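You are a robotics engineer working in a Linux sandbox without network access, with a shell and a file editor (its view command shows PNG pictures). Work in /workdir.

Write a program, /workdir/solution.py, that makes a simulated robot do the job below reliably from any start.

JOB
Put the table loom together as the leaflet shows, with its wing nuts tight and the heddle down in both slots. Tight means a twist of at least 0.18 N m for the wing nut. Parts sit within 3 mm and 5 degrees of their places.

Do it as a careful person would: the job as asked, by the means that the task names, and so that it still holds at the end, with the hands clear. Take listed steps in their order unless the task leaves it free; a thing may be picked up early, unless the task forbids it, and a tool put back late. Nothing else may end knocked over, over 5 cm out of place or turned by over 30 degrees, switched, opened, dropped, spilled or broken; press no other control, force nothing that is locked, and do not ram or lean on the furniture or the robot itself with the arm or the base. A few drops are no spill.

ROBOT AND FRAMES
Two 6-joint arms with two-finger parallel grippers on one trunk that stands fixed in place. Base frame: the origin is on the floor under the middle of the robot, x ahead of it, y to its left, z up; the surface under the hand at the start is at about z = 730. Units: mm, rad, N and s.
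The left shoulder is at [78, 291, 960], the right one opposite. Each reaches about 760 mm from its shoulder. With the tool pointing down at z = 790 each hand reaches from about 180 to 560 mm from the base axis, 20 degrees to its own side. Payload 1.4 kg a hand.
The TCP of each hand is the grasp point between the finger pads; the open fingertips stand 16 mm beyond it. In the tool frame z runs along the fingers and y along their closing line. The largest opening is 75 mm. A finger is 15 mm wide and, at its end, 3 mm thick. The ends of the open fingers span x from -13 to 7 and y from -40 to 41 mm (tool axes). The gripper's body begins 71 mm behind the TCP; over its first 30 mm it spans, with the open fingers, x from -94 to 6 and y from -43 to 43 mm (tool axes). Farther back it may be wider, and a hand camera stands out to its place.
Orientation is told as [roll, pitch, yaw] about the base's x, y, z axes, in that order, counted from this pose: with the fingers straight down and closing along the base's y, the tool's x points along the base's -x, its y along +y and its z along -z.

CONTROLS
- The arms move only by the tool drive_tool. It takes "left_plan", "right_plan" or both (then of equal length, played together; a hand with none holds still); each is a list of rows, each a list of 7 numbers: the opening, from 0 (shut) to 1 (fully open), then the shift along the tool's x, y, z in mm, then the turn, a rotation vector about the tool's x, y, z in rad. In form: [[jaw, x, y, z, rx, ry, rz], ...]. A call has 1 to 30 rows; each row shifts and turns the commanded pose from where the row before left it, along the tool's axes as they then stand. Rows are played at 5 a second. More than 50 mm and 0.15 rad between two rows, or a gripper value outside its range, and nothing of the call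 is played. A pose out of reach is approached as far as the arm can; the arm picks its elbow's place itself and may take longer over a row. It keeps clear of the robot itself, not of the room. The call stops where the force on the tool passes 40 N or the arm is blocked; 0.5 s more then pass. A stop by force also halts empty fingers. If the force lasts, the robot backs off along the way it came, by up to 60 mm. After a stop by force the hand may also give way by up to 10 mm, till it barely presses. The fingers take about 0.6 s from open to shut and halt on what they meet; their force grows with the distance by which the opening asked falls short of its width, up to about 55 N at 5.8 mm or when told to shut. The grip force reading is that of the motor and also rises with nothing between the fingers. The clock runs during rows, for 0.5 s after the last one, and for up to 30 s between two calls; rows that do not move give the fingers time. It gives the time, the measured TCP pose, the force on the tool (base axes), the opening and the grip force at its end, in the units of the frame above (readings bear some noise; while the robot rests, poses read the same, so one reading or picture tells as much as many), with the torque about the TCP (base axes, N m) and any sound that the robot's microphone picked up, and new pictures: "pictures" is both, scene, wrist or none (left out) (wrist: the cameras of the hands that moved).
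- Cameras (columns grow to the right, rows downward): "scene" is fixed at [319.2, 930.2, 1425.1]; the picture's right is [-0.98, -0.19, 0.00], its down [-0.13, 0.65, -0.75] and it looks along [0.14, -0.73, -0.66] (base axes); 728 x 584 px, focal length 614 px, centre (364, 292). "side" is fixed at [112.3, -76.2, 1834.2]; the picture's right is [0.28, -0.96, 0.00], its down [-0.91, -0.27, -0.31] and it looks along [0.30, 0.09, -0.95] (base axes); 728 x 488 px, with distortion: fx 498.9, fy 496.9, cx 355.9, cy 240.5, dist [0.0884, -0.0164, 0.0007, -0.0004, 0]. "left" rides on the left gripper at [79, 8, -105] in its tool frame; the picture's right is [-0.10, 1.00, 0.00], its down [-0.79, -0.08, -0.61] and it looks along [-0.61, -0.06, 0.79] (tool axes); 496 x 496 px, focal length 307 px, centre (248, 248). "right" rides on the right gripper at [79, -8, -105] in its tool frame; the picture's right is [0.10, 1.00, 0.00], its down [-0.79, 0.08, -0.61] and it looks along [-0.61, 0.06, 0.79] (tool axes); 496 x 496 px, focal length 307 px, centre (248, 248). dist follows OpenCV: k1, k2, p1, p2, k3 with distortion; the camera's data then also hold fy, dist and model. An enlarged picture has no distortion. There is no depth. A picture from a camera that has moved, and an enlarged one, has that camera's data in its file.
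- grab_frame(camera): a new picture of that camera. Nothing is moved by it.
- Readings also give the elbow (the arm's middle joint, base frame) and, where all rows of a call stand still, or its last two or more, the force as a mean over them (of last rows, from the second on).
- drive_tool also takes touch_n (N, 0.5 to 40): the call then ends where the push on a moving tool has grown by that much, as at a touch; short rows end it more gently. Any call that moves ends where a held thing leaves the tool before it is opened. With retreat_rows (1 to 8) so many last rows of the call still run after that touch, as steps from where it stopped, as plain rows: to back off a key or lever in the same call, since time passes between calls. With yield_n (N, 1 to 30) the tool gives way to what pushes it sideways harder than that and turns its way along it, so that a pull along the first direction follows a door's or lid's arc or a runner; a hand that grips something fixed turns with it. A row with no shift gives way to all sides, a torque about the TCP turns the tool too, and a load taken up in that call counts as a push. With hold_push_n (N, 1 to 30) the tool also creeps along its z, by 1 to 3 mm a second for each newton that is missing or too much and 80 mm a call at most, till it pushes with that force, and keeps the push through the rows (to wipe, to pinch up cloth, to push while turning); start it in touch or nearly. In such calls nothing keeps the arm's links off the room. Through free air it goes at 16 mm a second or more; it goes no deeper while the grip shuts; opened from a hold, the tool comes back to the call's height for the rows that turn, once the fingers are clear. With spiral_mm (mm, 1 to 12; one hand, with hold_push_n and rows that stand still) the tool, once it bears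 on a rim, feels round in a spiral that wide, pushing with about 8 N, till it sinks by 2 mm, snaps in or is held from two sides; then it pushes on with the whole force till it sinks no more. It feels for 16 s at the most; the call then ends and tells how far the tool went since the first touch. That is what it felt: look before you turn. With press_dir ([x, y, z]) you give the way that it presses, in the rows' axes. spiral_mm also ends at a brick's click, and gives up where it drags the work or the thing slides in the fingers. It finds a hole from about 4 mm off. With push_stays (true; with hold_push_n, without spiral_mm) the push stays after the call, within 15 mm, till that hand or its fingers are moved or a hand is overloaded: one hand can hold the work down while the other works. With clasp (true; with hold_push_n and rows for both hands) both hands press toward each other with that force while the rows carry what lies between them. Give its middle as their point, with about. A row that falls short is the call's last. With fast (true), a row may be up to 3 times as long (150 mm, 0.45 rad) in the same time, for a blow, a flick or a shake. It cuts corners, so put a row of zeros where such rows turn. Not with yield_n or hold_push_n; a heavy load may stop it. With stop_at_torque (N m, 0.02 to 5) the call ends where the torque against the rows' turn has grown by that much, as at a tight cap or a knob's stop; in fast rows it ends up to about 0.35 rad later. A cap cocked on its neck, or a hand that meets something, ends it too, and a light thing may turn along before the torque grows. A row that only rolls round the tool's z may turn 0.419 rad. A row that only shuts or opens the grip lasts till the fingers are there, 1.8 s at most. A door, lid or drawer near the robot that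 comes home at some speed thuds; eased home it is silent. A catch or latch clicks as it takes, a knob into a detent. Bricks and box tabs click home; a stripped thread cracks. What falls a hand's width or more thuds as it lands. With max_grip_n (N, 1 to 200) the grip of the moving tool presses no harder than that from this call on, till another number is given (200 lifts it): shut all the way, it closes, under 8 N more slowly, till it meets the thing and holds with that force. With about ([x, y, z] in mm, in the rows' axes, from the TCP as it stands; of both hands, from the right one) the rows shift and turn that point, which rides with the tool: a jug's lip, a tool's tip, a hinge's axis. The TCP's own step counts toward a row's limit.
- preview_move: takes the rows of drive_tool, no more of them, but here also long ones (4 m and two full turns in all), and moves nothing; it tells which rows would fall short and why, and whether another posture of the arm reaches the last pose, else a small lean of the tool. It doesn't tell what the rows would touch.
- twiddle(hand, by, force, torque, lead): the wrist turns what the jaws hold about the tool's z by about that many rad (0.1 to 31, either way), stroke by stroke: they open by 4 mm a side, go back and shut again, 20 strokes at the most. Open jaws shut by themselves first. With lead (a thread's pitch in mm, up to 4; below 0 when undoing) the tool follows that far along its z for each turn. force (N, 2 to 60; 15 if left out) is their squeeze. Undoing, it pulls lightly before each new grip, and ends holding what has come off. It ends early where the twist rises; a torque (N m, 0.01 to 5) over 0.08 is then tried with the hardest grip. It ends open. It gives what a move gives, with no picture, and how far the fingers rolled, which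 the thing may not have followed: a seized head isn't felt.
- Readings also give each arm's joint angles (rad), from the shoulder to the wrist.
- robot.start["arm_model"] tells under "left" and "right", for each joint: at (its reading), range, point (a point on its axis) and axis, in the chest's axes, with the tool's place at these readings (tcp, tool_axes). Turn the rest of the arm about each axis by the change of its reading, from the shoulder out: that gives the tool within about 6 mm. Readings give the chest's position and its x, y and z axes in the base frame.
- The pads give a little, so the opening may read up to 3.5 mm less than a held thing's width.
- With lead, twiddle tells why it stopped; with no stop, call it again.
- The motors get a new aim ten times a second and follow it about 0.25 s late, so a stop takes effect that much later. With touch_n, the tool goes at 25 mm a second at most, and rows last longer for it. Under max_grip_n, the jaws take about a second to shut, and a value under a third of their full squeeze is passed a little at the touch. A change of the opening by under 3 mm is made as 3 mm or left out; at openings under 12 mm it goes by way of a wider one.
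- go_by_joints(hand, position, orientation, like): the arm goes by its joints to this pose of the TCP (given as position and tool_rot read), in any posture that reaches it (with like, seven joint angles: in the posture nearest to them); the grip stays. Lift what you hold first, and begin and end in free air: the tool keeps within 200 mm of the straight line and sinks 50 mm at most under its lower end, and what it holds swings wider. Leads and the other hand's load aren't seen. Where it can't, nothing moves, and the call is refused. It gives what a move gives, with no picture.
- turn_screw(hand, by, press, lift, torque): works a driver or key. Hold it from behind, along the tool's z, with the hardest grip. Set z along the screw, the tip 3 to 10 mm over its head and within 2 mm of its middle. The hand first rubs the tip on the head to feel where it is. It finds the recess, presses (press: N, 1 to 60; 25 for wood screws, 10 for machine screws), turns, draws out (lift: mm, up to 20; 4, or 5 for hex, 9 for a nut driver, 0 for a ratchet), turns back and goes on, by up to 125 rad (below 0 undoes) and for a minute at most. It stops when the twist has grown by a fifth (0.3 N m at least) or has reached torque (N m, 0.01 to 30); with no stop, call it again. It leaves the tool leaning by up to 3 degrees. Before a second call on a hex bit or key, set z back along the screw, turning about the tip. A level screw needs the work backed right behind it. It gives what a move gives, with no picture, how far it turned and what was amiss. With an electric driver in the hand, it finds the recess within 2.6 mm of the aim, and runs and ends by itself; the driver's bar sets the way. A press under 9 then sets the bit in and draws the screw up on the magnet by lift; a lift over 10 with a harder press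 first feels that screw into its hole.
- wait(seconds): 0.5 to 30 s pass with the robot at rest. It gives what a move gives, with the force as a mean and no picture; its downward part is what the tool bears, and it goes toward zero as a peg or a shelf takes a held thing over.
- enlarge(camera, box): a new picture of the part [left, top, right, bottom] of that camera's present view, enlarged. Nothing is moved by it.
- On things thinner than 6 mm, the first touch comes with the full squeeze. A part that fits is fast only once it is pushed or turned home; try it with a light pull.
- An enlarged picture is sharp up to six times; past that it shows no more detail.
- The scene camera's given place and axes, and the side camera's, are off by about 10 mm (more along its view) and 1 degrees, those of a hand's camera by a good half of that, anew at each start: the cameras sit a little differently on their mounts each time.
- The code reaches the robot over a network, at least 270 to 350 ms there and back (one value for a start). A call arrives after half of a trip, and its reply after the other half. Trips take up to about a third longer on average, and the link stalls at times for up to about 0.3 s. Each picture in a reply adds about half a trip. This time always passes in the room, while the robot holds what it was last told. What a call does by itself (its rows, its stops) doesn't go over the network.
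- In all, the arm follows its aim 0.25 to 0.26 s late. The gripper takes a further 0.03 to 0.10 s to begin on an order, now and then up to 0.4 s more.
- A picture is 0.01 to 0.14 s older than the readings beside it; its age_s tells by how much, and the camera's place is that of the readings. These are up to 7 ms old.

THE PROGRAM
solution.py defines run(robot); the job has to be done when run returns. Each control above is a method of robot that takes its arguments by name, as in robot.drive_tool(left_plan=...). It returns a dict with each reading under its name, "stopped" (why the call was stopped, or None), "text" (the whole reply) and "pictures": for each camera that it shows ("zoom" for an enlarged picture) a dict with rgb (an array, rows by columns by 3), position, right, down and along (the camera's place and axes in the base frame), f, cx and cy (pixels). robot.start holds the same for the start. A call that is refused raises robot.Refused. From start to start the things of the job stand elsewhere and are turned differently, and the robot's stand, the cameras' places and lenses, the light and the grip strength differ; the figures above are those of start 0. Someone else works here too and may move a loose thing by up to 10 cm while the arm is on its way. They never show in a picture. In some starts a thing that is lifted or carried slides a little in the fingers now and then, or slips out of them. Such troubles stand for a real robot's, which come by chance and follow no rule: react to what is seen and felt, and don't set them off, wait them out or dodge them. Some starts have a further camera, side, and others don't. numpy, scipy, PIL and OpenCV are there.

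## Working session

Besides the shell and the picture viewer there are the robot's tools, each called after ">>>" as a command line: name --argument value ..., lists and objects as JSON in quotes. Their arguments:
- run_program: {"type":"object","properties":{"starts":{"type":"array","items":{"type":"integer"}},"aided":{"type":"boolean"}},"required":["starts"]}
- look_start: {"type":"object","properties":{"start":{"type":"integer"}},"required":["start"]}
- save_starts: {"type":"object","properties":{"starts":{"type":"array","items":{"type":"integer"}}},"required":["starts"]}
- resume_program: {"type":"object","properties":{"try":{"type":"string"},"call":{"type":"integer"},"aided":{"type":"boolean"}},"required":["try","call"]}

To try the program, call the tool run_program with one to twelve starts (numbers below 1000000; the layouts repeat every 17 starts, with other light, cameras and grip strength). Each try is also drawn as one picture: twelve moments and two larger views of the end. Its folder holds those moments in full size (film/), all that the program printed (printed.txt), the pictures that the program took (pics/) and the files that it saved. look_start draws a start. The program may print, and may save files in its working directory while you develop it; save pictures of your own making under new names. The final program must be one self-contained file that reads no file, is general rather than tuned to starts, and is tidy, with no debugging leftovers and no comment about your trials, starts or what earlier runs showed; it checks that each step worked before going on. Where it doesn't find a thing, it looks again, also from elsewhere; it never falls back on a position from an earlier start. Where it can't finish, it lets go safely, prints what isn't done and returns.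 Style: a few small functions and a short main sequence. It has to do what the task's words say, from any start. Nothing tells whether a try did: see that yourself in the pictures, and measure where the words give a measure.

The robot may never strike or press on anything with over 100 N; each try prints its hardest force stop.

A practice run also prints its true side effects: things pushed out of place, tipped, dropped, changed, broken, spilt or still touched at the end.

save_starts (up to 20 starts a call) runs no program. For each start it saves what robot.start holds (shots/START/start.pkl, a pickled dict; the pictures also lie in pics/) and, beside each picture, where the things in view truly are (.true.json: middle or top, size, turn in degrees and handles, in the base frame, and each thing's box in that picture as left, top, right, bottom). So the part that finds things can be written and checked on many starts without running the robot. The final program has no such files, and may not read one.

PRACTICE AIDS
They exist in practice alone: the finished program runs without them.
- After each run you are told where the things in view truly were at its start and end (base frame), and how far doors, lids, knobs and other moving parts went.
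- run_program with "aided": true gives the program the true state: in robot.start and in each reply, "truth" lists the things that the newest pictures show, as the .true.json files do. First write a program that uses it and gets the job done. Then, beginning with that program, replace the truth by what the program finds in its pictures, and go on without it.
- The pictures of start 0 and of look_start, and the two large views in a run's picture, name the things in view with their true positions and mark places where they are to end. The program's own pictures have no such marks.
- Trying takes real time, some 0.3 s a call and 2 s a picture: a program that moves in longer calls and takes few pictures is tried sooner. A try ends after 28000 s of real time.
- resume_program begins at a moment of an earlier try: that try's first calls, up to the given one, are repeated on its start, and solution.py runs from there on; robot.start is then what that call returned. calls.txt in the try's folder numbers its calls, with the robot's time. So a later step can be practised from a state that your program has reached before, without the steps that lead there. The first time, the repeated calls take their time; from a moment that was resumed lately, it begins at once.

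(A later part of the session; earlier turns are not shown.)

```bash
cd /workdir; cat src/d_chain.py src/e_arm.py src/g_find.py
```

```text
# ---------------------------------------------------------------- arms

class Chain:
    """An arm's kinematics: base yaw, three pitch joints, wrist yaw and roll."""
    JOINTS = [0, 1, 3, 4, 5, 6]
    AXES = np.eye(3)[[2, 1, 1, 1, 0, 2]]
    ZERO = np.array([0, 0, 0, 0, PI / 2, 0])

    def __init__(self, start, side):
        model = start["arm_model"][side]
        chest = frame(start["chest position"], np.array(start["chest axes"]).T)
        self.low, self.high = np.array(model["range"])[self.JOINTS].T
        self.links, T = [], np.eye(4)
        sense = model["axis"][0][2]
        angles = (np.array(model["at"])[self.JOINTS] - self.ZERO) * (sense, 1, 1, 1, sense, sense)
        used = [(1, 1, 1), (1, 0, 1), (0, 0, 1), (1, 0, 1), (0, 0, 1), (0, 0, 0)]
        for point, axis, angle, mask in zip(np.array(model["point"])[self.JOINTS], self.AXES, angles, used):
            self.links.append(apply(inv(T), point) * mask)
            T = T @ frame(self.links[-1], rot(axis * angle))
        self.tool = frame(apply(inv(T), model["tcp"]))
        self.chest, self.foot = chest, apply(chest, self.links[0])
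        self.low[2] = self.straight()

    def frames(self, q):
        out = [self.chest]
        for link, axis, angle in zip(self.links, self.AXES, q - self.ZERO):
            out.append(out[-1] @ frame(link, rot(axis * angle)))
        return out[1:]

    def fk(self, q):
        return self.frames(q)[-1] @ self.tool

    def ik(self, X, least=0.0):
        """Joint angles for a pose; beyond the reach the elbow comes out with the least bend."""
        W = inv(self.chest) @ X @ inv(self.tool)
        x, y, z = W[:3, 3] - self.links[0]
        base = np.arctan2(y, x)
        R = rot((0, 0, -base)) @ W[:3, :3]
        pitch = np.arctan2(R[0, 2], R[2, 2]) % (2 * PI)
        r = np.hypot(x, y) - self.links[1][0] - self.links[4][2] * np.sin(pitch)
        z -= self.links[1][2] + self.links[4][2] * np.cos(pitch)
        upper, fore = norm(self.links[2]), norm(self.links[3])
        bend = np.arccos(np.clip((r * r + z * z - upper ** 2 - fore ** 2) / (2 * upper * fore), -1, np.cos(least)))
        shoulder = np.arctan2(r, z) - np.arctan2(fore * np.sin(bend), upper + fore * np.cos(bend))
        elbow = bend + self.straight()
        return np.array([base, shoulder, elbow, pitch - shoulder - elbow,
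                         PI / 2 - np.arcsin(R[1, 2]), np.arctan2(R[1, 0], R[1, 1])])

    def straight(self):
        return np.arctan2(-self.links[3][0], self.links[3][2])

    def slack(self, q):
        """How far the joints are from their limits and the elbow from straight."""
        return min((q - self.low).min(), (self.high - q).min(), (q[2] - self.straight() - 0.2) / 2)

    def levers(self, q):
        """The lever of the hand's weight about each joint, in units of 100 mm."""
        frames = self.frames(q)
        centre = apply(frames[-1], self.tool[:3, 3] * (0, 0, 0.4))
        arms = [(F[:3, :3] @ axis, centre - F[:3, 3]) for F, axis in zip(frames, self.AXES)]
        return np.array([a[1] * d[0] - a[0] * d[1] for a, d in arms]) / 100


class Arm:
    """An arm with its camera. Poses are true ones: the calibrated errors are allowed for."""
    FRICTION = np.array([3.5, 11, 8, 6, 3, 6]) * 1e-3
    SPREAD = np.r_[[0.015] * 3, [0.05] * 3, [0.003] * 3, 13, 4, 4, 3, 3, 6, [0.007] * 3]
    GUARD = np.array([(x, y * s, z, r) for s in SIDES for x, y, z, r in  # balls that the robot keeps off itself
                      [(-6, 42, -7, 17), (-5, 46, -53, 25), (-83, 51, -56, 21), (-2, 46, -76, 25),
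                       (110, 12, -118, 0), (-42, 0, -137, 47), (-33, 0, -192, 39)]])

    def __init__(self, robot, side):
        self.robot, self.side, self.chain = robot, side, Chain(robot.start, side)
        self.errors = np.zeros(18)  # joint offsets, flex of the pitch joints, foot, camera mount
        self.jaw = self.jaw_sent = 1.0
        self.lead, self.white = np.zeros(6), np.zeros(3)
        self.read(robot.start)
        self.optics = robot.start["pictures"][side]
        self.lens = inv(self.chain.fk(self.q)) @ camera_pose(self.optics)
        self.anchor()

    def read(self, reply):
        R = Rotation.from_euler("xyz", reply[self.side + "_tool_rot"]).as_matrix() @ DOWN
        self.q = self.chain.ik(frame(reply[self.side + "_position"], R))
        self.reply, self.gap = reply, reply[self.side + "_finger_gap"]

    def anchor(self):
        """Takes the present reading as the goal."""
        self.goal, self.command = self.q, self.chain.fk(self.q)

    def trim(self):
        """After a move through free air: takes up most of the lasting error between command and reading."""
        reading = self.chain.fk(self.q + self.lead)
        self.command = between(self.command, reading, 0.6 * (norm(rotvec(inv(reading) @ self.command)) < 0.08))

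    def slip(self, q):
        return self.errors[:6] + np.r_[0, self.errors[6:9], 0, 0] * self.chain.levers(q)

    def pose(self, q=None):
        q = self.q if q is None else q
        return frame(self.errors[9:12]) @ self.chain.fk(q + self.slip(q))

    def mount(self):
        return self.lens @ twist(self.errors[12:])

    def joints(self, X):
        q = self.chain.ik(frame(-self.errors[9:12]) @ X, 0.13)
        return q - self.slip(q)

    def slack(self, X):
        """How far a pose is from the limits of the joints and of the reach."""
        q = self.chain.ik(frame(-self.errors[9:12]) @ X)
        return min(self.chain.slack(q - self.errors[:6]), self.chain.slack(q))

    def limits(self):
        """The joints' ranges as they are read. The stops lie at the true angles."""
        return self.chain.low - np.minimum(self.errors[:6], 0), self.chain.high - np.maximum(self.errors[:6], 0)

    def leeway(self, X):
        """How far the robot reckons the hand to be from its shelf and from this arm's foot."""
        if X[0, 3] > 400:
            return 100.0
        c = apply(self.chain.fk(self.joints(X)), self.GUARD[:, :3])
        gaps = np.array([(c[:, 0] - 156, c[:, 2] - 863), (norm(c[:, :2] - self.chain.foot[:2]) - 60, c[:, 2] - 1025)])
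        return (np.hypot(*np.maximum(gaps, 0).swapaxes(0, 1)) + np.minimum(gaps.max(1), 0) - self.GUARD[:, 3]).min()

    def bones(self, q):
        """Points along the forearm and about the hand."""
        corners = [F[:3, 3] for F in self.chain.frames(q)[2:5]]
        return np.vstack([*np.linspace(corners[:-1], corners[1:], 6), apply(self.chain.fk(q), self.GUARD[:, :3])])

    def row(self, q):
        moving = np.abs(q - self.goal) > 4e-4
        self.lead = np.where(moving, np.sign(q - self.goal) * self.FRICTION, self.lead)
        last, self.command, self.goal = self.command, self.chain.fk(q + self.lead), q
        return [float(v) for v in (self.jaw, *untwist(inv(last) @ self.command))]

    def follow(self, path, rest=1, swing=0.105, **options):
        """Sets the fingers, then drives through joint goals, leading each joint by its friction. True if not stopped."""
        rows = [[float(self.jaw)] + [0.0] * 6] if self.jaw != self.jaw_sent else []
        self.jaw_sent = self.jaw
        low, high = self.limits()
        for q in np.clip([*path, *[path[-1]] * rest], low + 0.03, high - 0.03):
            start, step = self.goal, inv(self.chain.fk(self.goal)) @ self.chain.fk(q)
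            way = 300 * abs(q[0] - start[0]) + norm(step[:3, 3])
            count = int(max(way / 320, np.abs(q - start).max(), norm(rotvec(step))) / swing) + 1
            rows += [self.row(start + (q - start) * (i + 1) / count) for i in range(count)]
        return all(self.drive(rows[i:i + 30], **options) for i in range(0, len(rows), 30))

    def drive(self, rows, **options):
        try:
            self.read(self.robot.drive_tool(**{self.side + "_plan": rows}, **options))
        except self.robot.Refused as refusal:
            self.anchor()
            raise Trouble(f"a move was refused ({refusal})") from refusal
        if self.reply["stopped"] or "out of reach" in self.reply["text"]:
            note("HALT", self.reply["stopped"], [l for l in self.reply["text"].split("\n") if "reach" in l])  #dbg
            self.anchor()
            return False
        return True

    def straight(self, start, end, step=10.0):
        count = int(max(norm(end[:3, 3] - start[:3, 3]) / step, norm(rotvec(inv(start) @ end)) / 0.1)) + 1
        return [self.joints(between(start, end, (i + 1) / count)) for i in range(count)]

    def move(self, X, step=10.0, **options):
        """Goes to a pose along a straight line, step mm in a row."""
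        return self.follow(self.straight(self.pose(self.goal), X, step), **options)

    def miss(self):
        """The way from where the tool is to its goal."""
        return (self.pose(self.goal) - self.pose())[:3, 3]

    def grip(self, width, force=200):
        self.jaw = float(np.clip(width / 75, 0, 1))
        self.follow([self.goal], rest=2, max_grip_n=force)

    def snap(self, box=None):
        if box is None:
            picture = self.robot.grab_frame(camera=self.side)["pictures"][self.side]
        else:
            picture = self.robot.enlarge(camera=self.side, box=[int(v) for v in box])["pictures"]["zoom"]
        self.q = self.chain.ik(camera_pose(picture) @ inv(self.lens))
        return picture


# ---------------------------------------------------------------- finding parts

LOOKS = {  # main colours, further colours at the rim, and the heights between which the body lies
    "bed top": ("pale", "", 18, 20), "loom": ("pale wood red brown", "", 18, 20),
    "shuttle": ("red teal", "brown", 6, 16), "riser": ("black", "", 2, 14),
    "rail": ("wood", "pale", 6, 18), "beam": ("red", "brown", 6, 16), "nut": ("brass", "wood", 2, 14),
    "block": ("brown", "red", 8, 34), "heddle": ("wood", "", 56, 68),
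}
LOOKS |= {"fallen " + kind: LOOKS[kind] for kind in FALLS}
COUNTS = {"shuttle": 1, "riser": 4, "rail": 2, "beam": 2, "nut": 4, "block": 2, "heddle": 1}
CELL = 2.5
LYING = (6, 6, 0.1, 0.001, 0.001, 0.25)


def table_grid(centre, half):
    axes = [np.arange(c - h, c + h, CELL) for c, h in zip(centre, half)]
    return np.stack(np.meshgrid(*axes, [0.0], indexing="ij"), 3)[:, :, 0]


GRID = table_grid((510, 80), (370, 640))


def overhead(views, colours, grid, z):
    """How much of these colours the views show at a level, as if seen from straight above."""
    total, weights, points = 0, 0.01, grid + (0, 0, z)
    for view in views:
        u, ray = np.float32(view.project(points)), points - view.pose[:3, 3]
        steep = (ray[..., 2] ** 2 / (ray * ray).sum(2)) ** 3
        weight = cv2.remap(view.clear(), u, None, cv2.INTER_LINEAR) * steep
        total, weights = total + weight * cv2.remap(view.share(colours), u, None, cv2.INTER_LINEAR), weights + weight
    return np.float32(total / weights)


def silhouette(things, grid, margin):
    """The cells of a grid that the things cover from above, grown by a margin."""
    mask = np.zeros(grid.shape[:2], np.uint8)
    for shape, T, *_ in things:
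        for solid in shape.solids:
            corners = np.int32((apply(T, solid) - grid[0, 0])[:, 1::-1] / CELL * 16)
            cv2.fillConvexPoly(mask, cv2.convexHull(corners), 1, shift=4)
    size = 2 * int(margin / CELL) + 1
    return np.float32(cv2.dilate(mask, cv2.getStructuringElement(cv2.MORPH_ELLIPSE, (size, size))))


def footprint(shape, yaw, margin):
    """A shape's silhouette as a filter kernel."""
    half = CELL * int((norm(shape.skin[:, :2]).max() + 20) / CELL)
    return silhouette([(shape, shift(yaw=yaw))], table_grid((1e-3, 1e-3), (half + 1e-3, half + 1e-3)), margin)


def candidates(kind, views, level, count, free=1, colours=None):
    """The likeliest poses of a kind: its colour within its outline, and none around it."""
    (main, _, low, high), shape = LOOKS[kind], SHAPES[kind]
    level += STAND * (kind == "heddle")
    own = sum(overhead(views, colours or main, GRID, level + z) for z in (low, high)) / 2
    on_table = level == TABLE and kind in COUNTS and not colours
    around = overhead(views, "table", GRID, TABLE + high / 2) if on_table else 1 - own
    yaws = [0.0] if kind == "riser" else np.arange(0, PI, min(0.26, 7 / shape.radius))
    scores = []
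    for yaw in yaws:
        inside, near, far = (footprint(shape, yaw, margin) for margin in (0, 5, 13))
        scores.append(cv2.filter2D(own * free, -1, inside / inside.sum(), borderType=cv2.BORDER_CONSTANT)
                      * cv2.filter2D(around, -1, (far - near) / (far - near).sum(), borderType=cv2.BORDER_CONSTANT))
    score, turn, found = np.max(scores, 0), np.argmax(scores, 0), []
    while len(found) < count and score.max() > 0.08:
        at = np.unravel_index(score.argmax(), score.shape)
        found.append((shift(*GRID[at][:2], level, yaws[turn[at]]), score[at]))
        local = np.abs(apply(inv(found[-1][0]), GRID)[..., :2])
        score[(local < np.abs(shape.skin[:, :2]).max(0) + 12).all(2)] = 0
    return found


def best_views(views, kind, T, count):
    def worth(view):
        ray = T[:3, 3] - view.pose[:3, 3]
        return outline(view, SHAPES[kind], T, ())[1].sum() * ray[2] ** 2 / norm(ray) ** 3
    return sorted(views, key=worth, reverse=True)[:count]


def match(kind, views, T, others=(), colours=None):
    """Fits a lying part that is roughly at T. Gives the pose and how well colour and edges agree."""
    shape, colours, results = SHAPES[kind], colours or " ".join(LOOKS[kind][:2]), []
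    for yaw in np.arange(4) * PI / 4 if kind in ("nut", "block") else [0]:
        X = T @ shift(yaw=yaw)
        if kind == "heddle":
            X, agree, _ = fit(views, shape, X, LYING[:5] + (0.05,), others=others, reaches=(8, 6, 4, 3, 2, 2))
        else:
            X, agree, _ = fit(views, shape, X, LYING, others=others, reaches=(8, 6, 4, 3, 3, 2), colour=colours)
        results.append((agree, X))
    agree, X = max(results, key=lambda r: r[0])
    X, quality, _ = fit(views, shape, X, LYING, others=others, reaches=(3, 2, 2))
    return X, np.sqrt(agree * quality)


def find(views, wanted, free, level, least, phantoms):
    """The wanted numbers of parts that lie at a level, on free cells of the grid, if seen at least that well.

    Where little is asked, they are also sought by mere warmth of colour, as tinted light calls for.
    Phantoms are places where a part has been sought in vain.
    """
    scored, found = [], []
    for kind, colours in product(wanted, (None, "warm")[:1 + (least < 0.3)]):
        for T, score in candidates(kind, views, level, wanted[kind] + 4, free, colours) if wanted[kind] else []:
            X, quality = match(kind, best_views(views, kind, T, 3), T, (), colours)
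            vain = sum(p.kind == kind and norm((p.pose - X)[:2, 3]) < 25 for p in phantoms)
            scored.append((quality ** 0.7 * score ** 0.3 * 0.85 ** vain, kind, X))
    for quality, kind, X in sorted(scored, key=lambda r: -r[0]):
        cells = silhouette([(SHAPES["heddle on stand" if kind == "heddle" else kind], X)], GRID, 0)
        if quality > least and (cells * free).sum() > 0.75 * cells.sum():
            if sum(k == kind for k, _ in found) < wanted[kind]:
                found.append((kind, X))
                free = free * (1 - cells)
            note("found" if found[-1][1] is X else "spare", kind, X[:3, 3].round(), round(quality, 2))  #dbg
    return found
```

```bash
cd /workdir; cat dev/save.py dev/mock.py build.sh dev/sub.py dev/lint.py dev/mk.sh
```

```text
def save(bench,name='bench.pkl'):
    def flatten(o): return {k:v for k,v in o.__dict__.items() if k not in('shape','chain','robot','reply','optics')}
    d=dict(arms=[dict(flatten(a),optics=dict(f=a.optics['f'])) for a in bench.arms],chains=[a.chain.__dict__ for a in bench.arms],parts=[flatten(p) for p in bench.parts],bed=flatten(bench.bed),busy=None if bench.busy is None else bench.arms.index(bench.busy),bare=None if bench.bare is None else np.packbits(bench.bare>0))
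    pickle.dump(d,open(name,'wb'))
def restore(robot,path):
    d=pickle.load(open(path,'rb')); b=Bench.__new__(Bench); b.arms=[]
    for fa,fc in zip(d['arms'],d['chains']):
        a=Arm.__new__(Arm); a.__dict__.update(fa); a.chain=Chain.__new__(Chain); a.chain.__dict__.update(fc); a.robot=robot; a.jaw_sent=a.jaw; b.arms.append(a)
    def part(f):
        p=Part(f['kind'],f['pose']); p.__dict__.update(f); p.shape=SHAPES[p.form]; return p
    b.parts=[part(f) for f in d['parts']]; b.bed=part(d['bed']); b.busy=None if d['busy'] is None else b.arms[d['busy']]
    [setattr(p,"on_stand",p.kind=="heddle" and abs(p.pose[2,3]-738)<3) for p in b.parts]; b.loom=b.bed.shape; b.carried=b.watcher=None; b.mishaps=[]; b.phantoms=[]
    b.bare=np.float32(np.unpackbits(d['bare'])[:GRID[...,0].size].reshape(GRID.shape[:2])) if d.get('bare') is not None else None
    for p in b.seated()[:1]: b.fix(p,p.seat)
    return b
CAP=68*60
class Logged:
    def __init__(s,r,n=0): n or pickle.dump(r.start,open('start.pkl','wb')); s.r=r; s.start=r.start; s.Refused=r.Refused; s.n=n; s.t0=time.time()
    truth=()
    def short(s,t): return f"{t['name'].split()[-1]}{[round(v) for v in t['centre']]} {t['yaw']:.0f}/{t.get('tilt')}"
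    def near(s,T,kind=''): return [s.short(t) for t in s.truth if norm(np.array(t['centre'][:2])-T[:2,3])<30 and t['name'].endswith(kind)]
    def all(s): return '; '.join(s.short(t) for t in s.truth)
    def __getattr__(s,name):
        f=getattr(s.r,name)
        def g(**k):
            out=f(**k); s.n+=1
            if time.time()-s.t0>CAP: note('END CAP',s.all()); raise SystemError('dev cap')
            if out.get('truth') and name=='grab_frame': t=out['truth']; s.truth=t['things'] if isinstance(t,dict) else t
            if name not in('grab_frame','enlarge'):
                extra=[l for l in out['text'].split('\n') if not l.startswith(('left_','right_','clock','chest','stopped')) and 'joints allow' not in l and 'out of reach' not in l]
                extra=[l for l in extra if not l.startswith('stops so far')]
                if extra: note('TEXT',s.n,extra)
                open('replies.txt','a').write(f"#{s.n} {name} {[(a,len(b) if a.endswith('plan') else b) for a,b in k.items()]}\n{out['text']}\n")
            return out
        return g
MID={'bed':39.5,'shuttle':8.5,'riser':7,'rail':16,'beam':11.5,'nut':9,'block':21,'heddle':34}
def true_error(bench,bed):
    """estimate minus truth of the held part's centre, in the true bed's axes; and true tilt"""
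    plan=bench.carried; held=plan.held; arm=plan.arm; k=plan.part.kind; T=arm.pose()@held; c=apply(T,(0,0,MID[k]))
    tb=[t for t in arm.robot.truth if t['name']=='loom bed']; tp=[t for t in arm.robot.truth if t['name'].endswith(k) and norm(np.array(t['centre'])-c)<30]
    if not tb or not tp: return None
    B=shift(*tb[0]['centre'][:2],730,yaw_of(bed)+wrap(np.radians(tb[0]['yaw'])-yaw_of(bed),PI))
    return np.r_[apply(inv(bed),c)-apply(inv(B),tp[0]['centre']),tp[0]['tilt']].round(1)
def record(tag,bench,views,**k):
    arm=views[0].arm
    with open('records.pkl','ab') as f:
        pickle.dump(dict(tag=tag,views=[(v.n,v.gap) for v in views],side=arm.side,bed=bench.bed.pose,parts=[(p.kind,p.pose,p.seat) for p in bench.parts],
            truth=arm.robot.truth,force=arm.reply[arm.side+'_force'],call=arm.robot.n,shown=SHOWN[0],**k),f)
import os; os.environ.setdefault("PATCH","top - 8.3=>top - 20")
exec(open('/workdir/dev/h9.py').read()); exec(open('/workdir/dev/save.py').read())
import faulthandler; faulthandler.dump_traceback_later(int(os.environ.get("TL",500)),exit=True)
os.chdir('/workdir/tmp')
def save(*a): pass
def record(*a,**k): pass
def show(*a,**k): pass
def true_error(*a): pass
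def note(*a):
    if a[0] in os.environ.get('V','').split(','): print(*a)
IMG=np.random.RandomState(0).randint(100,110,(496,496,3)).astype(np.uint8)
class View0(View):
    def __init__(s,arm,p):
        s.arm,s.q,s.gap=arm,arm.q,arm.gap; s.rgb,s.f=IMG,307; s.centre=np.array([248,248.]); s.size=np.array([496,496]); s.n=0; s.update()
View=View0
def search(views,shape,start,*a,**k): return start,0.8,0.0
def fit(views,shape,start,spread,*a,**k):
    if shape is SHAPES['nut'] and spread[0]==0.4: return raised(start,-0.9),0.8,np.eye(6)
    return start,0.8,np.eye(6)
def match(kind,views,T,others=(),c=None): return T,0.8
class Mock:
    class Refused(Exception): pass
    n=0; rows=0
    def near(s,*a): return ''
    def all(s): return ""
    def setup(s,b): s.b=b; s.X={a.side:a.chain.fk(a.q) for a in b.arms}; s.q={a.side:a.q for a in b.arms}; s.gap={'left':75,'right':75}; s.tq=0; s.clock=0
    def reply(s):
        r=dict(stopped=None,text='',clock=s.clock)
        for k,X in s.X.items():
            X=s.b.arms[k=='right'].chain.fk(s.q[k])
            r[k+'_position']=X[:3,3]; r[k+'_tool_rot']=Rotation.from_matrix(X[:3,:3]@DOWN).as_euler('xyz'); r[k+'_finger_gap']=s.gap[k]; r[k+'_force']=[0,0,0]; r[k+'_wrist_torque']=[0,0,s.tq]
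        return r
    def drive_tool(s,left_plan=None,right_plan=None,fast=False,**o):
        s.n+=1; side='left' if left_plan else 'right'; rows=left_plan or right_plan; assert 1<=len(rows)<=30; s.rows+=len(rows)
        arm=s.b.arms[side=='right']
        for r in rows:
            assert all(type(v) is float for v in r) and 0<=r[0]<=1
            if norm(r[1:4])>50*(1+2*fast) or norm(r[4:])>0.15*(1+2*fast): print('ROW TOO LONG',norm(r[1:4]),norm(r[4:]),[f.function for f in pyinspect.stack()[1:7]])
            s.X[side]=s.X[side]@twist(np.array(r[1:])); q=arm.chain.ik(s.X[side]); s.q[side]=np.clip(s.q[side],q-0.9*Arm.FRICTION,q+0.9*Arm.FRICTION)
        q=arm.chain.ik(s.X[side])
        if arm.leeway(arm.pose(q))<-2: print('BODY',arm.leeway(arm.pose(q)),[f.function for f in pyinspect.stack()[1:7]])
        st=pyinspect.stack(0); fs=[f.function for f in st]; pl=next((f.frame.f_locals['plan'] for f in st if f.function=='pick'),s.b.carried)
        s.gap[side]=75*rows[-1][0] or (30 if 'wrench' in fs else 12.5 if pl is None else pl.grasp.settled.width)
        s.tq=s.tq+0.15 if 'wrench' in fs else 0
        return s.reply()
    def pic(s,side):
        C=s.b.arms[side=='right'].chain.fk(s.q[side])@s.b.arms[side=='right'].lens; s.n+=1
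        return dict(position=C[:3,3],right=C[:3,0],down=C[:3,1],along=C[:3,2])
    def grab_frame(s,camera): return dict(pictures={camera:s.pic(camera)})
    def enlarge(s,camera,box):
        assert 0<=box[0]<box[2]<=496 and 0<=box[1]<box[3]<=496,box
        return dict(pictures={'zoom':s.pic(camera)})
for n in sys.argv[1:]:
    t0=time.time(); m=Mock(); b=restore(m,n if n.endswith('pkl') else f'b{n}.pkl'); m.setup(b)
    for a in b.arms: a.read(m.reply()); a.anchor()
    try: assemble(b)
    except Trouble as t: print('TROUBLE',t); release(b)
    report(b); print(n,'calls',m.n,'rows',m.rows,round(time.time()-t0),'s',flush=True)
#!/bin/bash
# build.sh main_file : sources + a main
cd /workdir; cat src/[a-y]_*.py "$@" > solution.py
def sub(path,*pairs):
    s=open(path).read()
    for a,b in zip(pairs[::2],pairs[1::2]):
        assert s.count(a)==1,(path,a,s.count(a))
        s=s.replace(a,b)
    open(path,'w').write(s)
import ast,builtins,symtable,sys
src=open(sys.argv[1] if len(sys.argv)>1 else '/workdir/solution.py').read()
t=symtable.symtable(src,'s','exec')
top={s.get_name() for s in t.get_symbols() if s.is_assigned() or s.is_imported() or s.is_namespace()}
used=set()
def walk(t):
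    for s in t.get_symbols():
        if s.is_global() and s.is_referenced():
            used.add(s.get_name())
            if s.get_name() not in top and not hasattr(builtins,s.get_name()): print('undefined',s.get_name(),'in',t.get_name())
        if t.get_type()=='function' and s.is_local() and not s.is_referenced() and not s.is_parameter() and s.get_name()!='_' and not any(s.get_name() in [x.get_name() for x in c.get_symbols()] for c in t.get_children()): print('unused local',s.get_name(),'in',t.get_name())
    for c in t.get_children(): walk(c)
walk(t)
print('unused top',top-used-{'run'})
#!/bin/bash
# mk.sh RUN CALL : build a solution that resumes from a saved bench
cd /workdir
cat > tmp/resume_main.py <<EOF
def run(robot):
    robot = Logged(robot, $2)
    bench = restore(robot, '/workdir/runs/$1/bench$2.pkl')
    for arm in bench.arms: arm.read(robot.start); arm.anchor()
    for attempt in range(${3:-2}):
        try:
            if attempt: bench.explore(attempt)
            assemble(bench)
            break
        except Trouble as trouble:
            note("TROUBLE", trouble, "call", robot.n, robot.all())
            release(bench)
    for arm in bench.arms:
        with suppress(Trouble):
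            bench.park(arm)
    report(bench)
    robot.grab_frame(camera="scene"); note("END", robot.all())
EOF
./build.sh dev/save.py tmp/resume_main.py
```

```bash
cd /workdir; cat src/b_shape.py src/b_tparts.py src/c_vision.py src/f_calib.py
```

```text
# ---------------------------------------------------------------- shapes

def box(x, y, z):
    return np.array(list(product(x, y, z)), float)


def prism(outline, axis, span):
    return np.array([np.insert(np.array(p, float), axis, s) for p in outline for s in span])


def lathe(profile, at=(0, 0), sides=16):
    angles = np.arange(sides) * 2 * PI / sides
    return np.array([(at[0] + r * np.cos(a), at[1] + r * np.sin(a), z) for r, z in profile for a in angles])


def slab(x, y, z, radius):
    """A box about the z axis whose upper and lower edges are rounded."""
    insets = radius * (1 - np.cos(np.arange(4) * PI / 6))
    return np.vstack([box((a - x, x - a), (a - y, y - a), (z[0] + b, z[1] - b)) for a, b in zip(insets, insets[::-1])])


def peg(at, top, radius=2.95):
    return lathe([(radius, 2), (radius, top - 2.5), (0.65 * radius, top)], at, 12)


def solid_edges(corners, step):
    """Face planes of a convex solid and points on its edges: place, direction, two normals, weight."""
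    hull, rows = ConvexHull(corners), []
    normals = hull.equations[:, :3]
    for i, (triangle, neighbours) in enumerate(zip(hull.simplices, hull.neighbors)):
        for k, j in enumerate(neighbours):
            if j > i and normals[i] @ normals[j] < 0.9999:
                a, b = corners[np.delete(triangle, k)]
                length = norm(b - a)
                count = max(1, round(length / step))
                rows += [np.r_[a + (b - a) * (t + 0.5) / count, (b - a) / length, normals[i], normals[j],
                               min(1, length / step)] for t in range(count)]
    return np.unique(hull.equations.round(4), axis=0), np.array(rows)


class Shape:
    """A union of convex solids. Holes add a rim to look for; plain solids only hide and collide."""

    def __init__(self, solids, holes=(), plain=(), step=3.0):
        self.solids, self.makeup = [*solids, *plain], (solids, holes, plain)
        self.planes, edges = zip(*(solid_edges(s, step) for s in self.solids))
        self.skin = np.vstack([e[:, :3] for e in edges])
        self.radius = norm(self.skin).max()
        rows = [self.uncovered(e, k) for k, e in enumerate(edges[:len(solids)])]
        angles = np.arange(16) * PI / 8
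        c, s, o = np.cos(angles), np.sin(angles), np.zeros(16)
        rows += [np.c_[x + r * c, y + r * s, z + o, -s, c, o, o, o, o + 1, o, o, o - 1, o + 1] for x, y, z, r in holes]
        self.points, self.along, self.left, self.right, weight = np.split(np.vstack(rows), [3, 6, 9, 12], axis=1)
        self.weight, self.sharp = weight[:, 0], (self.left * self.right).sum(1) < 0.8

    def uncovered(self, e, own):
        for P in self.planes[:own] + self.planes[own + 1:]:
            depth = e[:, :3] @ P[:, :3].T + P[:, 3]
            parallel = np.maximum(e[:, 6:9] @ P[:, :3].T, e[:, 9:12] @ P[:, :3].T) > 0.9
            flush = ((np.abs(depth) < 0.02) & parallel).any(1)
            e = e[depth.max(1) > np.where(flush, 0.02, -0.02)]
        return e

    def hides(self, eye, points, margin=0.0):
        ray = points - eye
        hit, end = np.zeros(len(points), bool), 1 - 1 / norm(ray)
        for P in self.planes:
            rate = ray @ P[:, :3].T
            t = (margin - P[:, :3] @ eye - P[:, 3]) / np.where(np.abs(rate) < 1e-9, 1e-9, rate)
            enter, leave = np.where(rate < 0, t, 0).max(1), np.where(rate >= 0, t, np.inf).min(1)
            hit |= enter < np.minimum(leave - 1e-3, end)
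        return hit

    def distance(self, points, far=30.0):
        """Least distance of the points from this shape, at most far; negative inside."""
        best = far
        for corners, P in zip(self.solids, self.planes):
            near = points[((points > corners.min(0) - best) & (points < corners.max(0) + best)).all(1)]
            if len(near):
                best = min(best, (near @ P[:, :3].T + P[:, 3]).max(1).min())
        return best


def joined(items):
    """One shape made of several, each at its pose."""
    solids, holes, plain = [], [], []
    for shape, T in items:
        solids += [apply(T, s) for s in shape.makeup[0]]
        holes += [(*apply(T, h[:3]), h[3]) for h in shape.makeup[1]]
        plain += [apply(T, s) for s in shape.makeup[2]]
    return Shape(solids, holes, plain, step=4)


def clearance(a, A, b, B):
    D = inv(A) @ B
    if norm(D[:3, 3]) > a.radius + b.radius + 30:
        return 30.0
    return min(a.distance(apply(D, b.skin)), b.distance(apply(inv(D), a.skin)))


SIDES = (-1, 1)
STAND = 8.0
BOLTS = [(105 * a, 85 * b) for a in SIDES for b in SIDES]
WINGS = [prism([(5 * a, 0.9), (11.9 * a, 3.2), (16.5 * a, 11.1), (15.4 * a, 18), (10.6 * a, 18), (5.5 * a, 9.5)],
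               1, (-1.66, 1.66)) for a in SIDES]
SHAPES = {
    "bed": Shape([slab(129.85, 109.75, (1.3, 20), 2.7), *(peg(at, 79.5) for at in BOLTS),
                  *(peg((66 * a, -39), 33.5, 2.2) for a in SIDES), prism([(0, -109), (8, -97), (-8, -97)], 2, (19, 20.1))],
                 [(*at, z, 3) for at in BOLTS for z in (20.2, 65.75)], step=4),
    "bed top": Shape([box((-129.2, 129.2), (-109.2, 109.2), (18.5, 19))], step=4),
    "shuttle": Shape([box((-62.3, 62.3), (-13, 13), (0, 16)), box((-37, 37), (-14, 14), (0, 17)),
                      *(prism([(58 * a, 3.6 * b), (58 * a, 13 * b), (66 * a, 13 * b), (77.5 * a, 9.2 * b), (77.5 * a, 5 * b)],
                              2, (0, 16)) for a in SIDES for b in SIDES)], step=2.5),
    "riser": Shape([lathe([(11.5, 0), (12, 0.5), (12, 13.5), (11.5, 14)], sides=32)], [(0, 0, 13.8, 3.7)], step=2),
    "rail": Shape([box((-99.8, 99.8), (-11.9, 11.9), (0, 17.8)), *(peg((16 * a, 0), 32) for a in SIDES)],
                  [(85 * a, 0, 17.8, 3.55) for a in SIDES]),
    "beam": Shape([box((-120, 120), (-13, 13), (0, 16))], [(105 * a, 0, 16, 3.55) for a in SIDES],
                  [box((-66, 66), (-2.8, 2.8), (15, 22.5))]),
    "nut": Shape([lathe([(7.5, 0), (6.6, 9.8)], sides=24), *WINGS], [(0, 0, 9.8, 3.3)], step=1.2),
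    "wing": Shape(WINGS[:1], step=1.2),
    "block": Shape([box((-25, 25), (-11, 11), (0, 28)),
                    *(prism([(4.6 * a, 27), (25 * a, 27), (25 * a, 28), (20 * a, 42), (7 * a, 42), (4.6 * a, 39)],
                            1, (-11, 11)) for a in SIDES)], step=2),
    "heddle": Shape([box((-115.7, 115.7), (-3.8, 3.8), (51.3, 68)), box((-84, 84), (-3.8, 3.8), (0.7, 10)),
                     *(box((83.1 * a, 90.8 * a), (-3.8, 3.8), (0.7, 52)) for a in SIDES)],
                    plain=[box((-84, 84), (-1, 1), (1, 52))]),
    "stand": Shape([slab(79.5, 24.5, (0, 8), 3)], plain=[box((-70, 70), (-17, 17), (7, 26))]),
}
SHAPES["loom"] = SHAPES["bed top"]
SHAPES["heddle on stand"] = joined([(SHAPES["heddle"], np.eye(4)), (SHAPES["stand"], shift(z=-STAND))])
FALLS = {  # a part on its side: its roll and turn, its middle's height when upright, and the roll from which it drops back
    "shuttle": (PI / 2, 0, 8.5, 0.7), "rail": (PI / 2, 0, 8.9, 0.62), "beam": (PI / 2, 0, 8, 0.7),
    "riser": (PI / 2, PI / 2, 7, 0.7), "nut": (1.66, PI / 2, 12.5, 0.5), "block": (PI / 2, PI / 2, 16, 0.3),
}


def rolled(kind, roll=None):
    """The pose of a part that is rolled about its x axis, as it touches the ground; by default on its side."""
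    side, turn, middle, _ = FALLS[kind]
    T = shift(yaw=turn) @ frame(R=rot((side if roll is None else roll, 0, 0))) @ shift(z=-middle)
    return shift(z=-apply(T, SHAPES[kind].skin)[:, 2].min()) @ T


SHAPES |= {"fallen " + kind: Shape([apply(rolled(kind), solid) for solid in SHAPES[kind].solids],
                                   step=min(3, SHAPES[kind].radius / 15)) for kind in FALLS}


@cache
def hand_shape(gap, with_camera=False):
    """The gripper in its tool frame: two fingers, their racks and the body."""
    tip = [(5.8, 0, 14.7), (5.5, 2.9, 14.7), (-4.9, 0, 14.7), (-4.9, 2.9, 14.7), (-17.3, 0, 0.9)]
    waist = [(6.9, 0.4, -12.9), (6.4, 7.4, -12.9), (-27.8, 0.4, -12.9), (-23.8, 5.9, -12.9)]
    root = [(9.2, 1.5, -46.1), (7.3, 20.4, -46.1), (-53.8, 1.5, -46.1), (-45.8, 16.3, -46.1)]
    heel = [(10, 1.5, -58), (8, 23, -58), (-60, 1.5, -58), (-60, 23, -58)]
    parts = [[np.array([(x, s * (gap / 2 + y), z) for x, y, z in part]) for s in SIDES]
             for part in (tip + waist, waist + root, root + heel)]
    wide = max(45, gap / 2 + 30)
    body = [box((-94, 8), (-wide, wide), (-101, -57)), box((-80, -8), (-36, 36), (-200, -100))]
    camera = [prism([(91, -101), (72, -116), (105, -119), (86, -134)], 1, (-22, 22)), box((-9, 85), (-14, 14), (-134, -118))]
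    return Shape(parts[0] + parts[1], plain=parts[2] + body + camera * with_camera, step=2.5)


def hand_of(view, shape):
    hand = hand_shape(round(view.gap))
    return [] if shape is hand else [(hand, view.tool, 1.0)]


# ---------------------------------------------------------------- fitting outlines

COLOURS = {  # mean and spread of redness, yellowness and brightness
    "table": ((0, 0, -0.2), (0.02, 0.025, 0.25)),
    "black": ((-0.01, -0.025, -1.3), (0.025, 0.03, 0.27)),
    "floor": ((0.02, 0.18, -0.7), (0.025, 0.06, 0.3)),
    "pale": ((0.12, 0.23, -0.1), (0.03, 0.05, 0.28)),
    "wood": ((0.23, 0.36, -0.35), (0.035, 0.05, 0.28)),
    "red": ((0.44, 0.3, -0.55), (0.055, 0.07, 0.3)),
    "brown": ((0.23, 0.15, -1.05), (0.055, 0.055, 0.27)),
    "brass": ((0.21, 0.67, -0.5), (0.05, 0.16, 0.3)),
    "teal": ((-0.45, -0.06, -0.65), (0.11, 0.04, 0.3)),
}


class View:
    """A picture from a hand camera, with the joint angles and finger gap it was taken at."""

    def __init__(self, arm, picture):
        self.arm, self.q, self.gap = arm, arm.q, arm.gap
        self.rgb, self.f = picture["rgb"], picture["f"]
        self.centre = np.array([picture["cx"], picture["cy"]]) - 0.5
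        self.size = np.array(self.rgb.shape[1::-1])
        image = np.log(cv2.GaussianBlur(self.rgb.astype(np.float32), (0, 0), 0.9) + 150)
        image += 2 * (image - image.mean(2, keepdims=True))  # colour counts for more than shade
        gx, gy = (cv2.Sobel(image, cv2.CV_32F, dx, 1 - dx, scale=0.125) for dx in (1, 0))
        self.tensor = np.dstack([(gx * gx).mean(2), (gy * gy).mean(2), (gx * gy).mean(2)])
        self.shares = None
        SNAPS[0] += 1; self.n = SNAPS[0]  #dbg
        self.update()

    def update(self):
        self.tool = self.arm.pose(self.q)
        self.pose = self.tool @ self.arm.mount()

    def project(self, points):
        c = apply(inv(self.pose), points)
        return c[..., :2] / np.maximum(c[..., 2:], 1e-3) * self.f + self.centre

    def ridges(self, blur):
        """The picture's edges as blurred lines: per pixel, cosine and sine of twice their normal's angle."""
        xx, yy, xy = cv2.split(self.tensor)
        power, angle = cv2.cartToPolar(xx - yy, 2 * xy)
        step = np.dstack([np.cos(angle / 2), np.sin(angle / 2)])
        pixels = np.indices(power.shape, np.float32)[::-1].transpose(1, 2, 0)
        crest = power >= np.maximum(*(cv2.remap(power, pixels + s * step, None, cv2.INTER_LINEAR) for s in SIDES))
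        lines = np.dstack([xx - yy, 2 * xy]) * (crest / (power + 0.013 ** 2))[..., None]
        return cv2.GaussianBlur(lines.astype(np.float32), (0, 0), blur) * blur * 2.5

    def tint(self):
        """Per pixel: redness, yellowness and brightness, as logarithms and against the table's white."""
        image = np.log(cv2.GaussianBlur(self.rgb.astype(np.float32), (0, 0), 0.8) + 10) - self.arm.white
        red, yellow, bright = image[..., 0] - image[..., 1], image[..., 1] - image[..., 2], image.max(2)
        red = np.where(self.rgb[..., 0] > 245, np.maximum(red, np.minimum(0.55 * yellow, 0.15)), red)  # overexposed
        return np.dstack([red, yellow, bright - np.percentile(bright, 90)]).astype(np.float32)

    def share(self, colours):
        """Per pixel: the chance that it has one of these colours."""
        if self.shares is None:
            tint = self.tint()
            odds = {name: (1 + (((tint - np.float32(mean)) / np.float32(sd)) ** 2).sum(2) / 8) ** -6 / np.prod(sd)
                    for name, (mean, sd) in COLOURS.items()}
            total = sum(odds.values())
            self.shares = {name: np.uint8(255 * o / total) for name, o in odds.items()}
            self.shares["warm"] = np.uint8(255 * np.clip(tint[..., :2].sum(2) / 0.7, 0, 1))
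            self.shares["edge"] = cv2.dilate(np.uint8(255 * (self.tensor[..., :2].sum(2) > 0.02 ** 2)), np.ones((5, 5)))
        return sum(self.shares[name] for name in colours.split()) / np.float32(255)

    def clear(self):
        """A coarse mask of the pixels that the gripper does not hide."""
        u = (np.stack(np.meshgrid(*[np.arange(64)] * 2), 2).reshape(-1, 2) + 0.5) * self.size / 64
        mount = self.arm.mount()
        far = apply(mount, np.c_[(u - self.centre) / self.f, np.ones(len(u))] * 300)
        hidden = hand_shape(round(self.gap)).hides(mount[:3, 3], far, 2.0)
        return cv2.resize(np.float32(~hidden).reshape(64, 64), self.size)


def outline(view, shape, T, others, rim_only=False):
    """Indices and weights of a shape's edge points that the view shows."""
    eye = apply(inv(T), view.pose[:3, 3])
    a, b = (((eye - shape.points) * n).sum(1) > 0 for n in (shape.left, shape.right))
    u = view.project(apply(T, shape.points))
    shown = (a != b) | (a & shape.sharp & (not rim_only))
    i = np.flatnonzero(shown & (u > 3).all(1) & (u < view.size - 4).all(1))
    i = i[~shape.hides(eye, shape.points[i])]
    for other, X, margin in others:
        i = i[~other.hides(apply(inv(X), view.pose[:3, 3]), apply(inv(X) @ T, shape.points[i]), margin)]
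    return i, (shape.weight * np.where(a != b, 1.0, 0.5))[i]


def linearise(view, shape, T, i, pivot):
    """Pixels and outward normals of edge points, and how they move with a twist about the pivot."""
    p = apply(T, shape.points[i])
    u = view.project(p)
    along = view.project(p + 0.1 * shape.along[i] @ T[:3, :3].T) - u
    out = view.project(p + 0.1 * (shape.left + shape.right)[i] @ T[:3, :3].T) - u
    n = along[:, ::-1] * (-1, 1) / (norm(along)[:, None] + 1e-12)
    n[(n * out).sum(1) < 0] *= -1
    local, steps = apply(inv(pivot), p), np.diag([1e-2] * 3 + [1e-4] * 3)
    return u, n, np.array([(view.project(apply(pivot @ twist(e), local)) - u) / e.sum() for e in steps])


def scan(image, u, n, s):
    return cv2.remap(image, (u[:, None] + s[:, None] * n[:, None]).astype(np.float32), None,
                     cv2.INTER_CUBIC, borderMode=cv2.BORDER_REPLICATE)


def find_edges(view, u, n, reach):
    """Offset and strength of the best edge across each point."""
    s = np.arange(-int(2.5 * reach) - 2, int(2.5 * reach) + 3)
    xx, yy, xy = scan(view.tensor, u, n, s).transpose(2, 0, 1)
    power = xx * n[:, :1] ** 2 + yy * n[:, 1:] ** 2 + 2 * xy * n[:, :1] * n[:, 1:]
    g, across = np.sqrt(np.maximum([power, xx + yy - power], 0))
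    a, b, c = g[:, :-2], g[:, 1:-1], g[:, 2:]
    offset = s[1:-1] + 0.5 * (a - c) / np.minimum(a - 2 * b + c, -1e-6)
    strength = np.maximum(b - across[:, 1:-1], 0) * ((b >= a) & (b > c))
    w = strength ** 2 / (strength ** 2 + 0.011 ** 2)
    best = np.arange(len(u)), (w * np.sqrt(strength) / (1 + (offset / reach) ** 2)).argmax(1)
    return np.where(w[best] > 0, offset[best], 0), w[best]


def find_border(share, u, n, reach):
    """Offset and strength of the place where a colour ends, going outward across each point."""
    width = max(2, int(reach / 3))
    s = np.arange(-int(2 * reach) - width, int(2 * reach) + width + 1)
    total = scan(share, u, n, s).cumsum(1)
    fall = (2 * total[:, width:-width] - total[:, :-2 * width] - total[:, 2 * width:]) / width
    offset = s[width:-width] + 0.5
    best = (fall / (1 + (offset / (2 * reach)) ** 2)).argmax(1)
    return offset[best], np.clip(fall[np.arange(len(u)), best], 0, 1)


def fit(views, shape, start, spread, pivot=None, others=(), reaches=(4, 3, 2, 1.5, 1.2, 1), colour=None, guess=None):
    """Moves a shape onto its edges, or onto the border of its colour, in the views.

    spread says how far it may shift and turn about the pivot. Gives the pose, the share of
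    the outline that was found, and the information matrix.
    """
    pivot, T = start if pivot is None else pivot, start if guess is None else guess
    for step, reach in enumerate(reaches):
        if step % 3 == 0:
            shown = [outline(v, shape, T, [*others, *hand_of(v, shape)], colour is not None) for v in views]
        H = np.diag(np.asarray(spread, float) ** -2)
        pull, found, total = -H @ untwist(inv(pivot) @ T @ inv(start) @ pivot), 0, 10
        for view, (i, weight) in zip(views, shown):
            if len(i):
                u, n, J = linearise(view, shape, T, i, pivot)
                J = (J * n).sum(2).T
                offset, w = find_border(view.share(colour), u, n, reach) if colour else find_edges(view, u, n, reach)
                w = w * weight / (1 + (offset / reach) ** 2) ** 2
                H, pull = H + (J.T * w) @ J / reach ** 2, pull + (J.T * w) @ offset / reach ** 2
                found, total = found + w.sum(), total + weight.sum()
        T = pivot @ twist(np.linalg.solve(H, pull)) @ inv(pivot) @ T
    return T, found / total, H


def agreement(views, shape, T, moves, pivot, others, blur):
    """How much of a shape's outline lies on edges after each of these small twists about the pivot."""
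    total = np.zeros(len(moves))
    for view in views:
        i, weight = outline(view, shape, T, [*others, *hand_of(view, shape)])
        if len(i):
            u, n, J = linearise(view, shape, T, i, pivot)
            lines = cv2.remap(view.ridges(blur), np.float32(u + np.tensordot(moves, J, 1)), None, cv2.INTER_LINEAR)
            total += np.maximum(lines[..., 0] * (n[:, 0] ** 2 - n[:, 1] ** 2) + lines[..., 1] * 2 * n[:, 0] * n[:, 1], 0) @ weight
    return total


def search(views, shape, start, spread, span, pivot=None, others=()):
    """Like fit, but first tries a grid of moves within the span. Gives the pose, its quality and a score."""
    pivot, steps = start if pivot is None else pivot, np.repeat((1, 1.3 / shape.radius), 3)
    moves = np.array(list(product(*(np.arange(-n, n + 1) for n in np.rint(span / steps))))) * steps
    scores = agreement(views, shape, start, moves, pivot, others, 2.0) - norm(moves / spread) ** 2 / 2
    fits = []
    for _ in range(5):
        best = moves[scores.argmax()]
        scores[norm((moves - best)[:, :3]) < 2.9] = -np.inf
        T, quality, _ = fit(views, shape, start, spread, pivot, others, (3, 2.5, 2, 2, 1.5, 1.5),
                            guess=pivot @ twist(best) @ inv(pivot) @ start)
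        odds = norm(untwist(inv(pivot) @ T @ inv(start) @ pivot) / spread) ** 2 / 2
        fits.append((T, quality, agreement(views, shape, T, np.zeros((1, 6)), pivot, others, 1.0)[0] - odds))
    return max(fits, key=lambda r: r[2])


# ---------------------------------------------------------------- calibration

def white_of(views):
    """The camera's colour cast, from the commonest tint among the bright pixels."""
    pixels = np.log(np.vstack([v.rgb[:200:3, ::3].reshape(-1, 3) for v in views]) + 10.0)
    pixels = pixels[(pixels.min(1) > np.log(90)) & (pixels.max(1) < np.log(260))]
    pixels -= pixels.mean(1, keepdims=True)
    white = np.zeros(3)
    for radius in (0.16, 0.1, 0.06, 0.04):
        white = np.median(pixels[norm(pixels - white) < radius], axis=0)
    return white


def sight(view, T, H, noise):
    """A measured camera pose in the frame of the thing seen, and the matrix that weighs its error."""
    covariance = np.linalg.inv(H) + np.diag(np.repeat(noise, 3) ** 2)
    return view, inv(T) @ view.pose, np.linalg.cholesky(np.linalg.inv(covariance)).T


def adjust(arms, bed, bed_sights, hand_sights):
    """Finds the arms' errors and the bed's pose that explain the sights best."""
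    def residual(x):
        for arm, errors in zip(arms, x[3:].reshape(2, -1)):
            arm.errors = errors * Arm.SPREAD
        T = shift(x[0], x[1], TABLE, x[2] / 100)
        misses = [W @ untwist(inv(T @ C) @ v.arm.pose(v.q) @ v.arm.mount()) for v, C, W in bed_sights]
        misses += [W @ untwist(inv(C) @ v.arm.mount()) for v, C, W in hand_sights]
        return np.concatenate([x[3:], *(m / (1 + m @ m / 16) ** 0.25 for m in misses)])

    start = np.concatenate([(*bed[:2, 3], 100 * yaw_of(bed)), *(a.errors / Arm.SPREAD for a in arms)])
    x = least_squares(residual, start, method="lm", max_nfev=300, xtol=1e-6, ftol=1e-4).x
    residual(x)
    return shift(x[0], x[1], TABLE, x[2] / 100)


def bed_sights(views, bed):
    spread, sights = [15] * 3 + [0.06] * 3, []
    for view in views:
        view.update()
        rough = fit([view], SHAPES["bed top"], bed, spread, view.pose, (), (30, 24, 18, 12, 8, 6, 4, 3), "pale")[0]
        T, quality, H = max((fit([view], SHAPES["bed"], X, spread, view.pose, (), (4, 3, 2, 2, 1.5, 1.2, 1, 1))
                             for X in (rough, bed)), key=lambda r: r[1])
        QS.append(quality)  #dbg
        if quality > 0.55:
            sights.append(sight(view, T, H, (0.7, 0.002)))
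    return sights


def hand_sight(view):
    hand, spread = hand_shape(round(view.gap)), [3, 3, 5, 0.007, 0.007, 0.007]
    T = fit([view], hand, view.tool, spread, view.pose, (), (20, 16, 12, 8, 5, 3), "black floor")[0]
    T, quality, H = fit([view], hand, T, spread, view.pose)
    return quality, sight(view, T, H, (0.3, 0.003))


def facing(views, bed):
    """The bed's pose, turned so that its red mark and its brass pins are where they belong."""
    def marks(T):
        spots = [("red", (0, -100), 20), ("brass", (66, -39), 28), ("brass", (-66, -39), 28)]
        return sum(overhead(views, colour, apply(T, table_grid(at, (10, 10))), z).sum() for colour, at, z in spots)
    return max(bed, bed @ shift(yaw=PI), key=marks)
```

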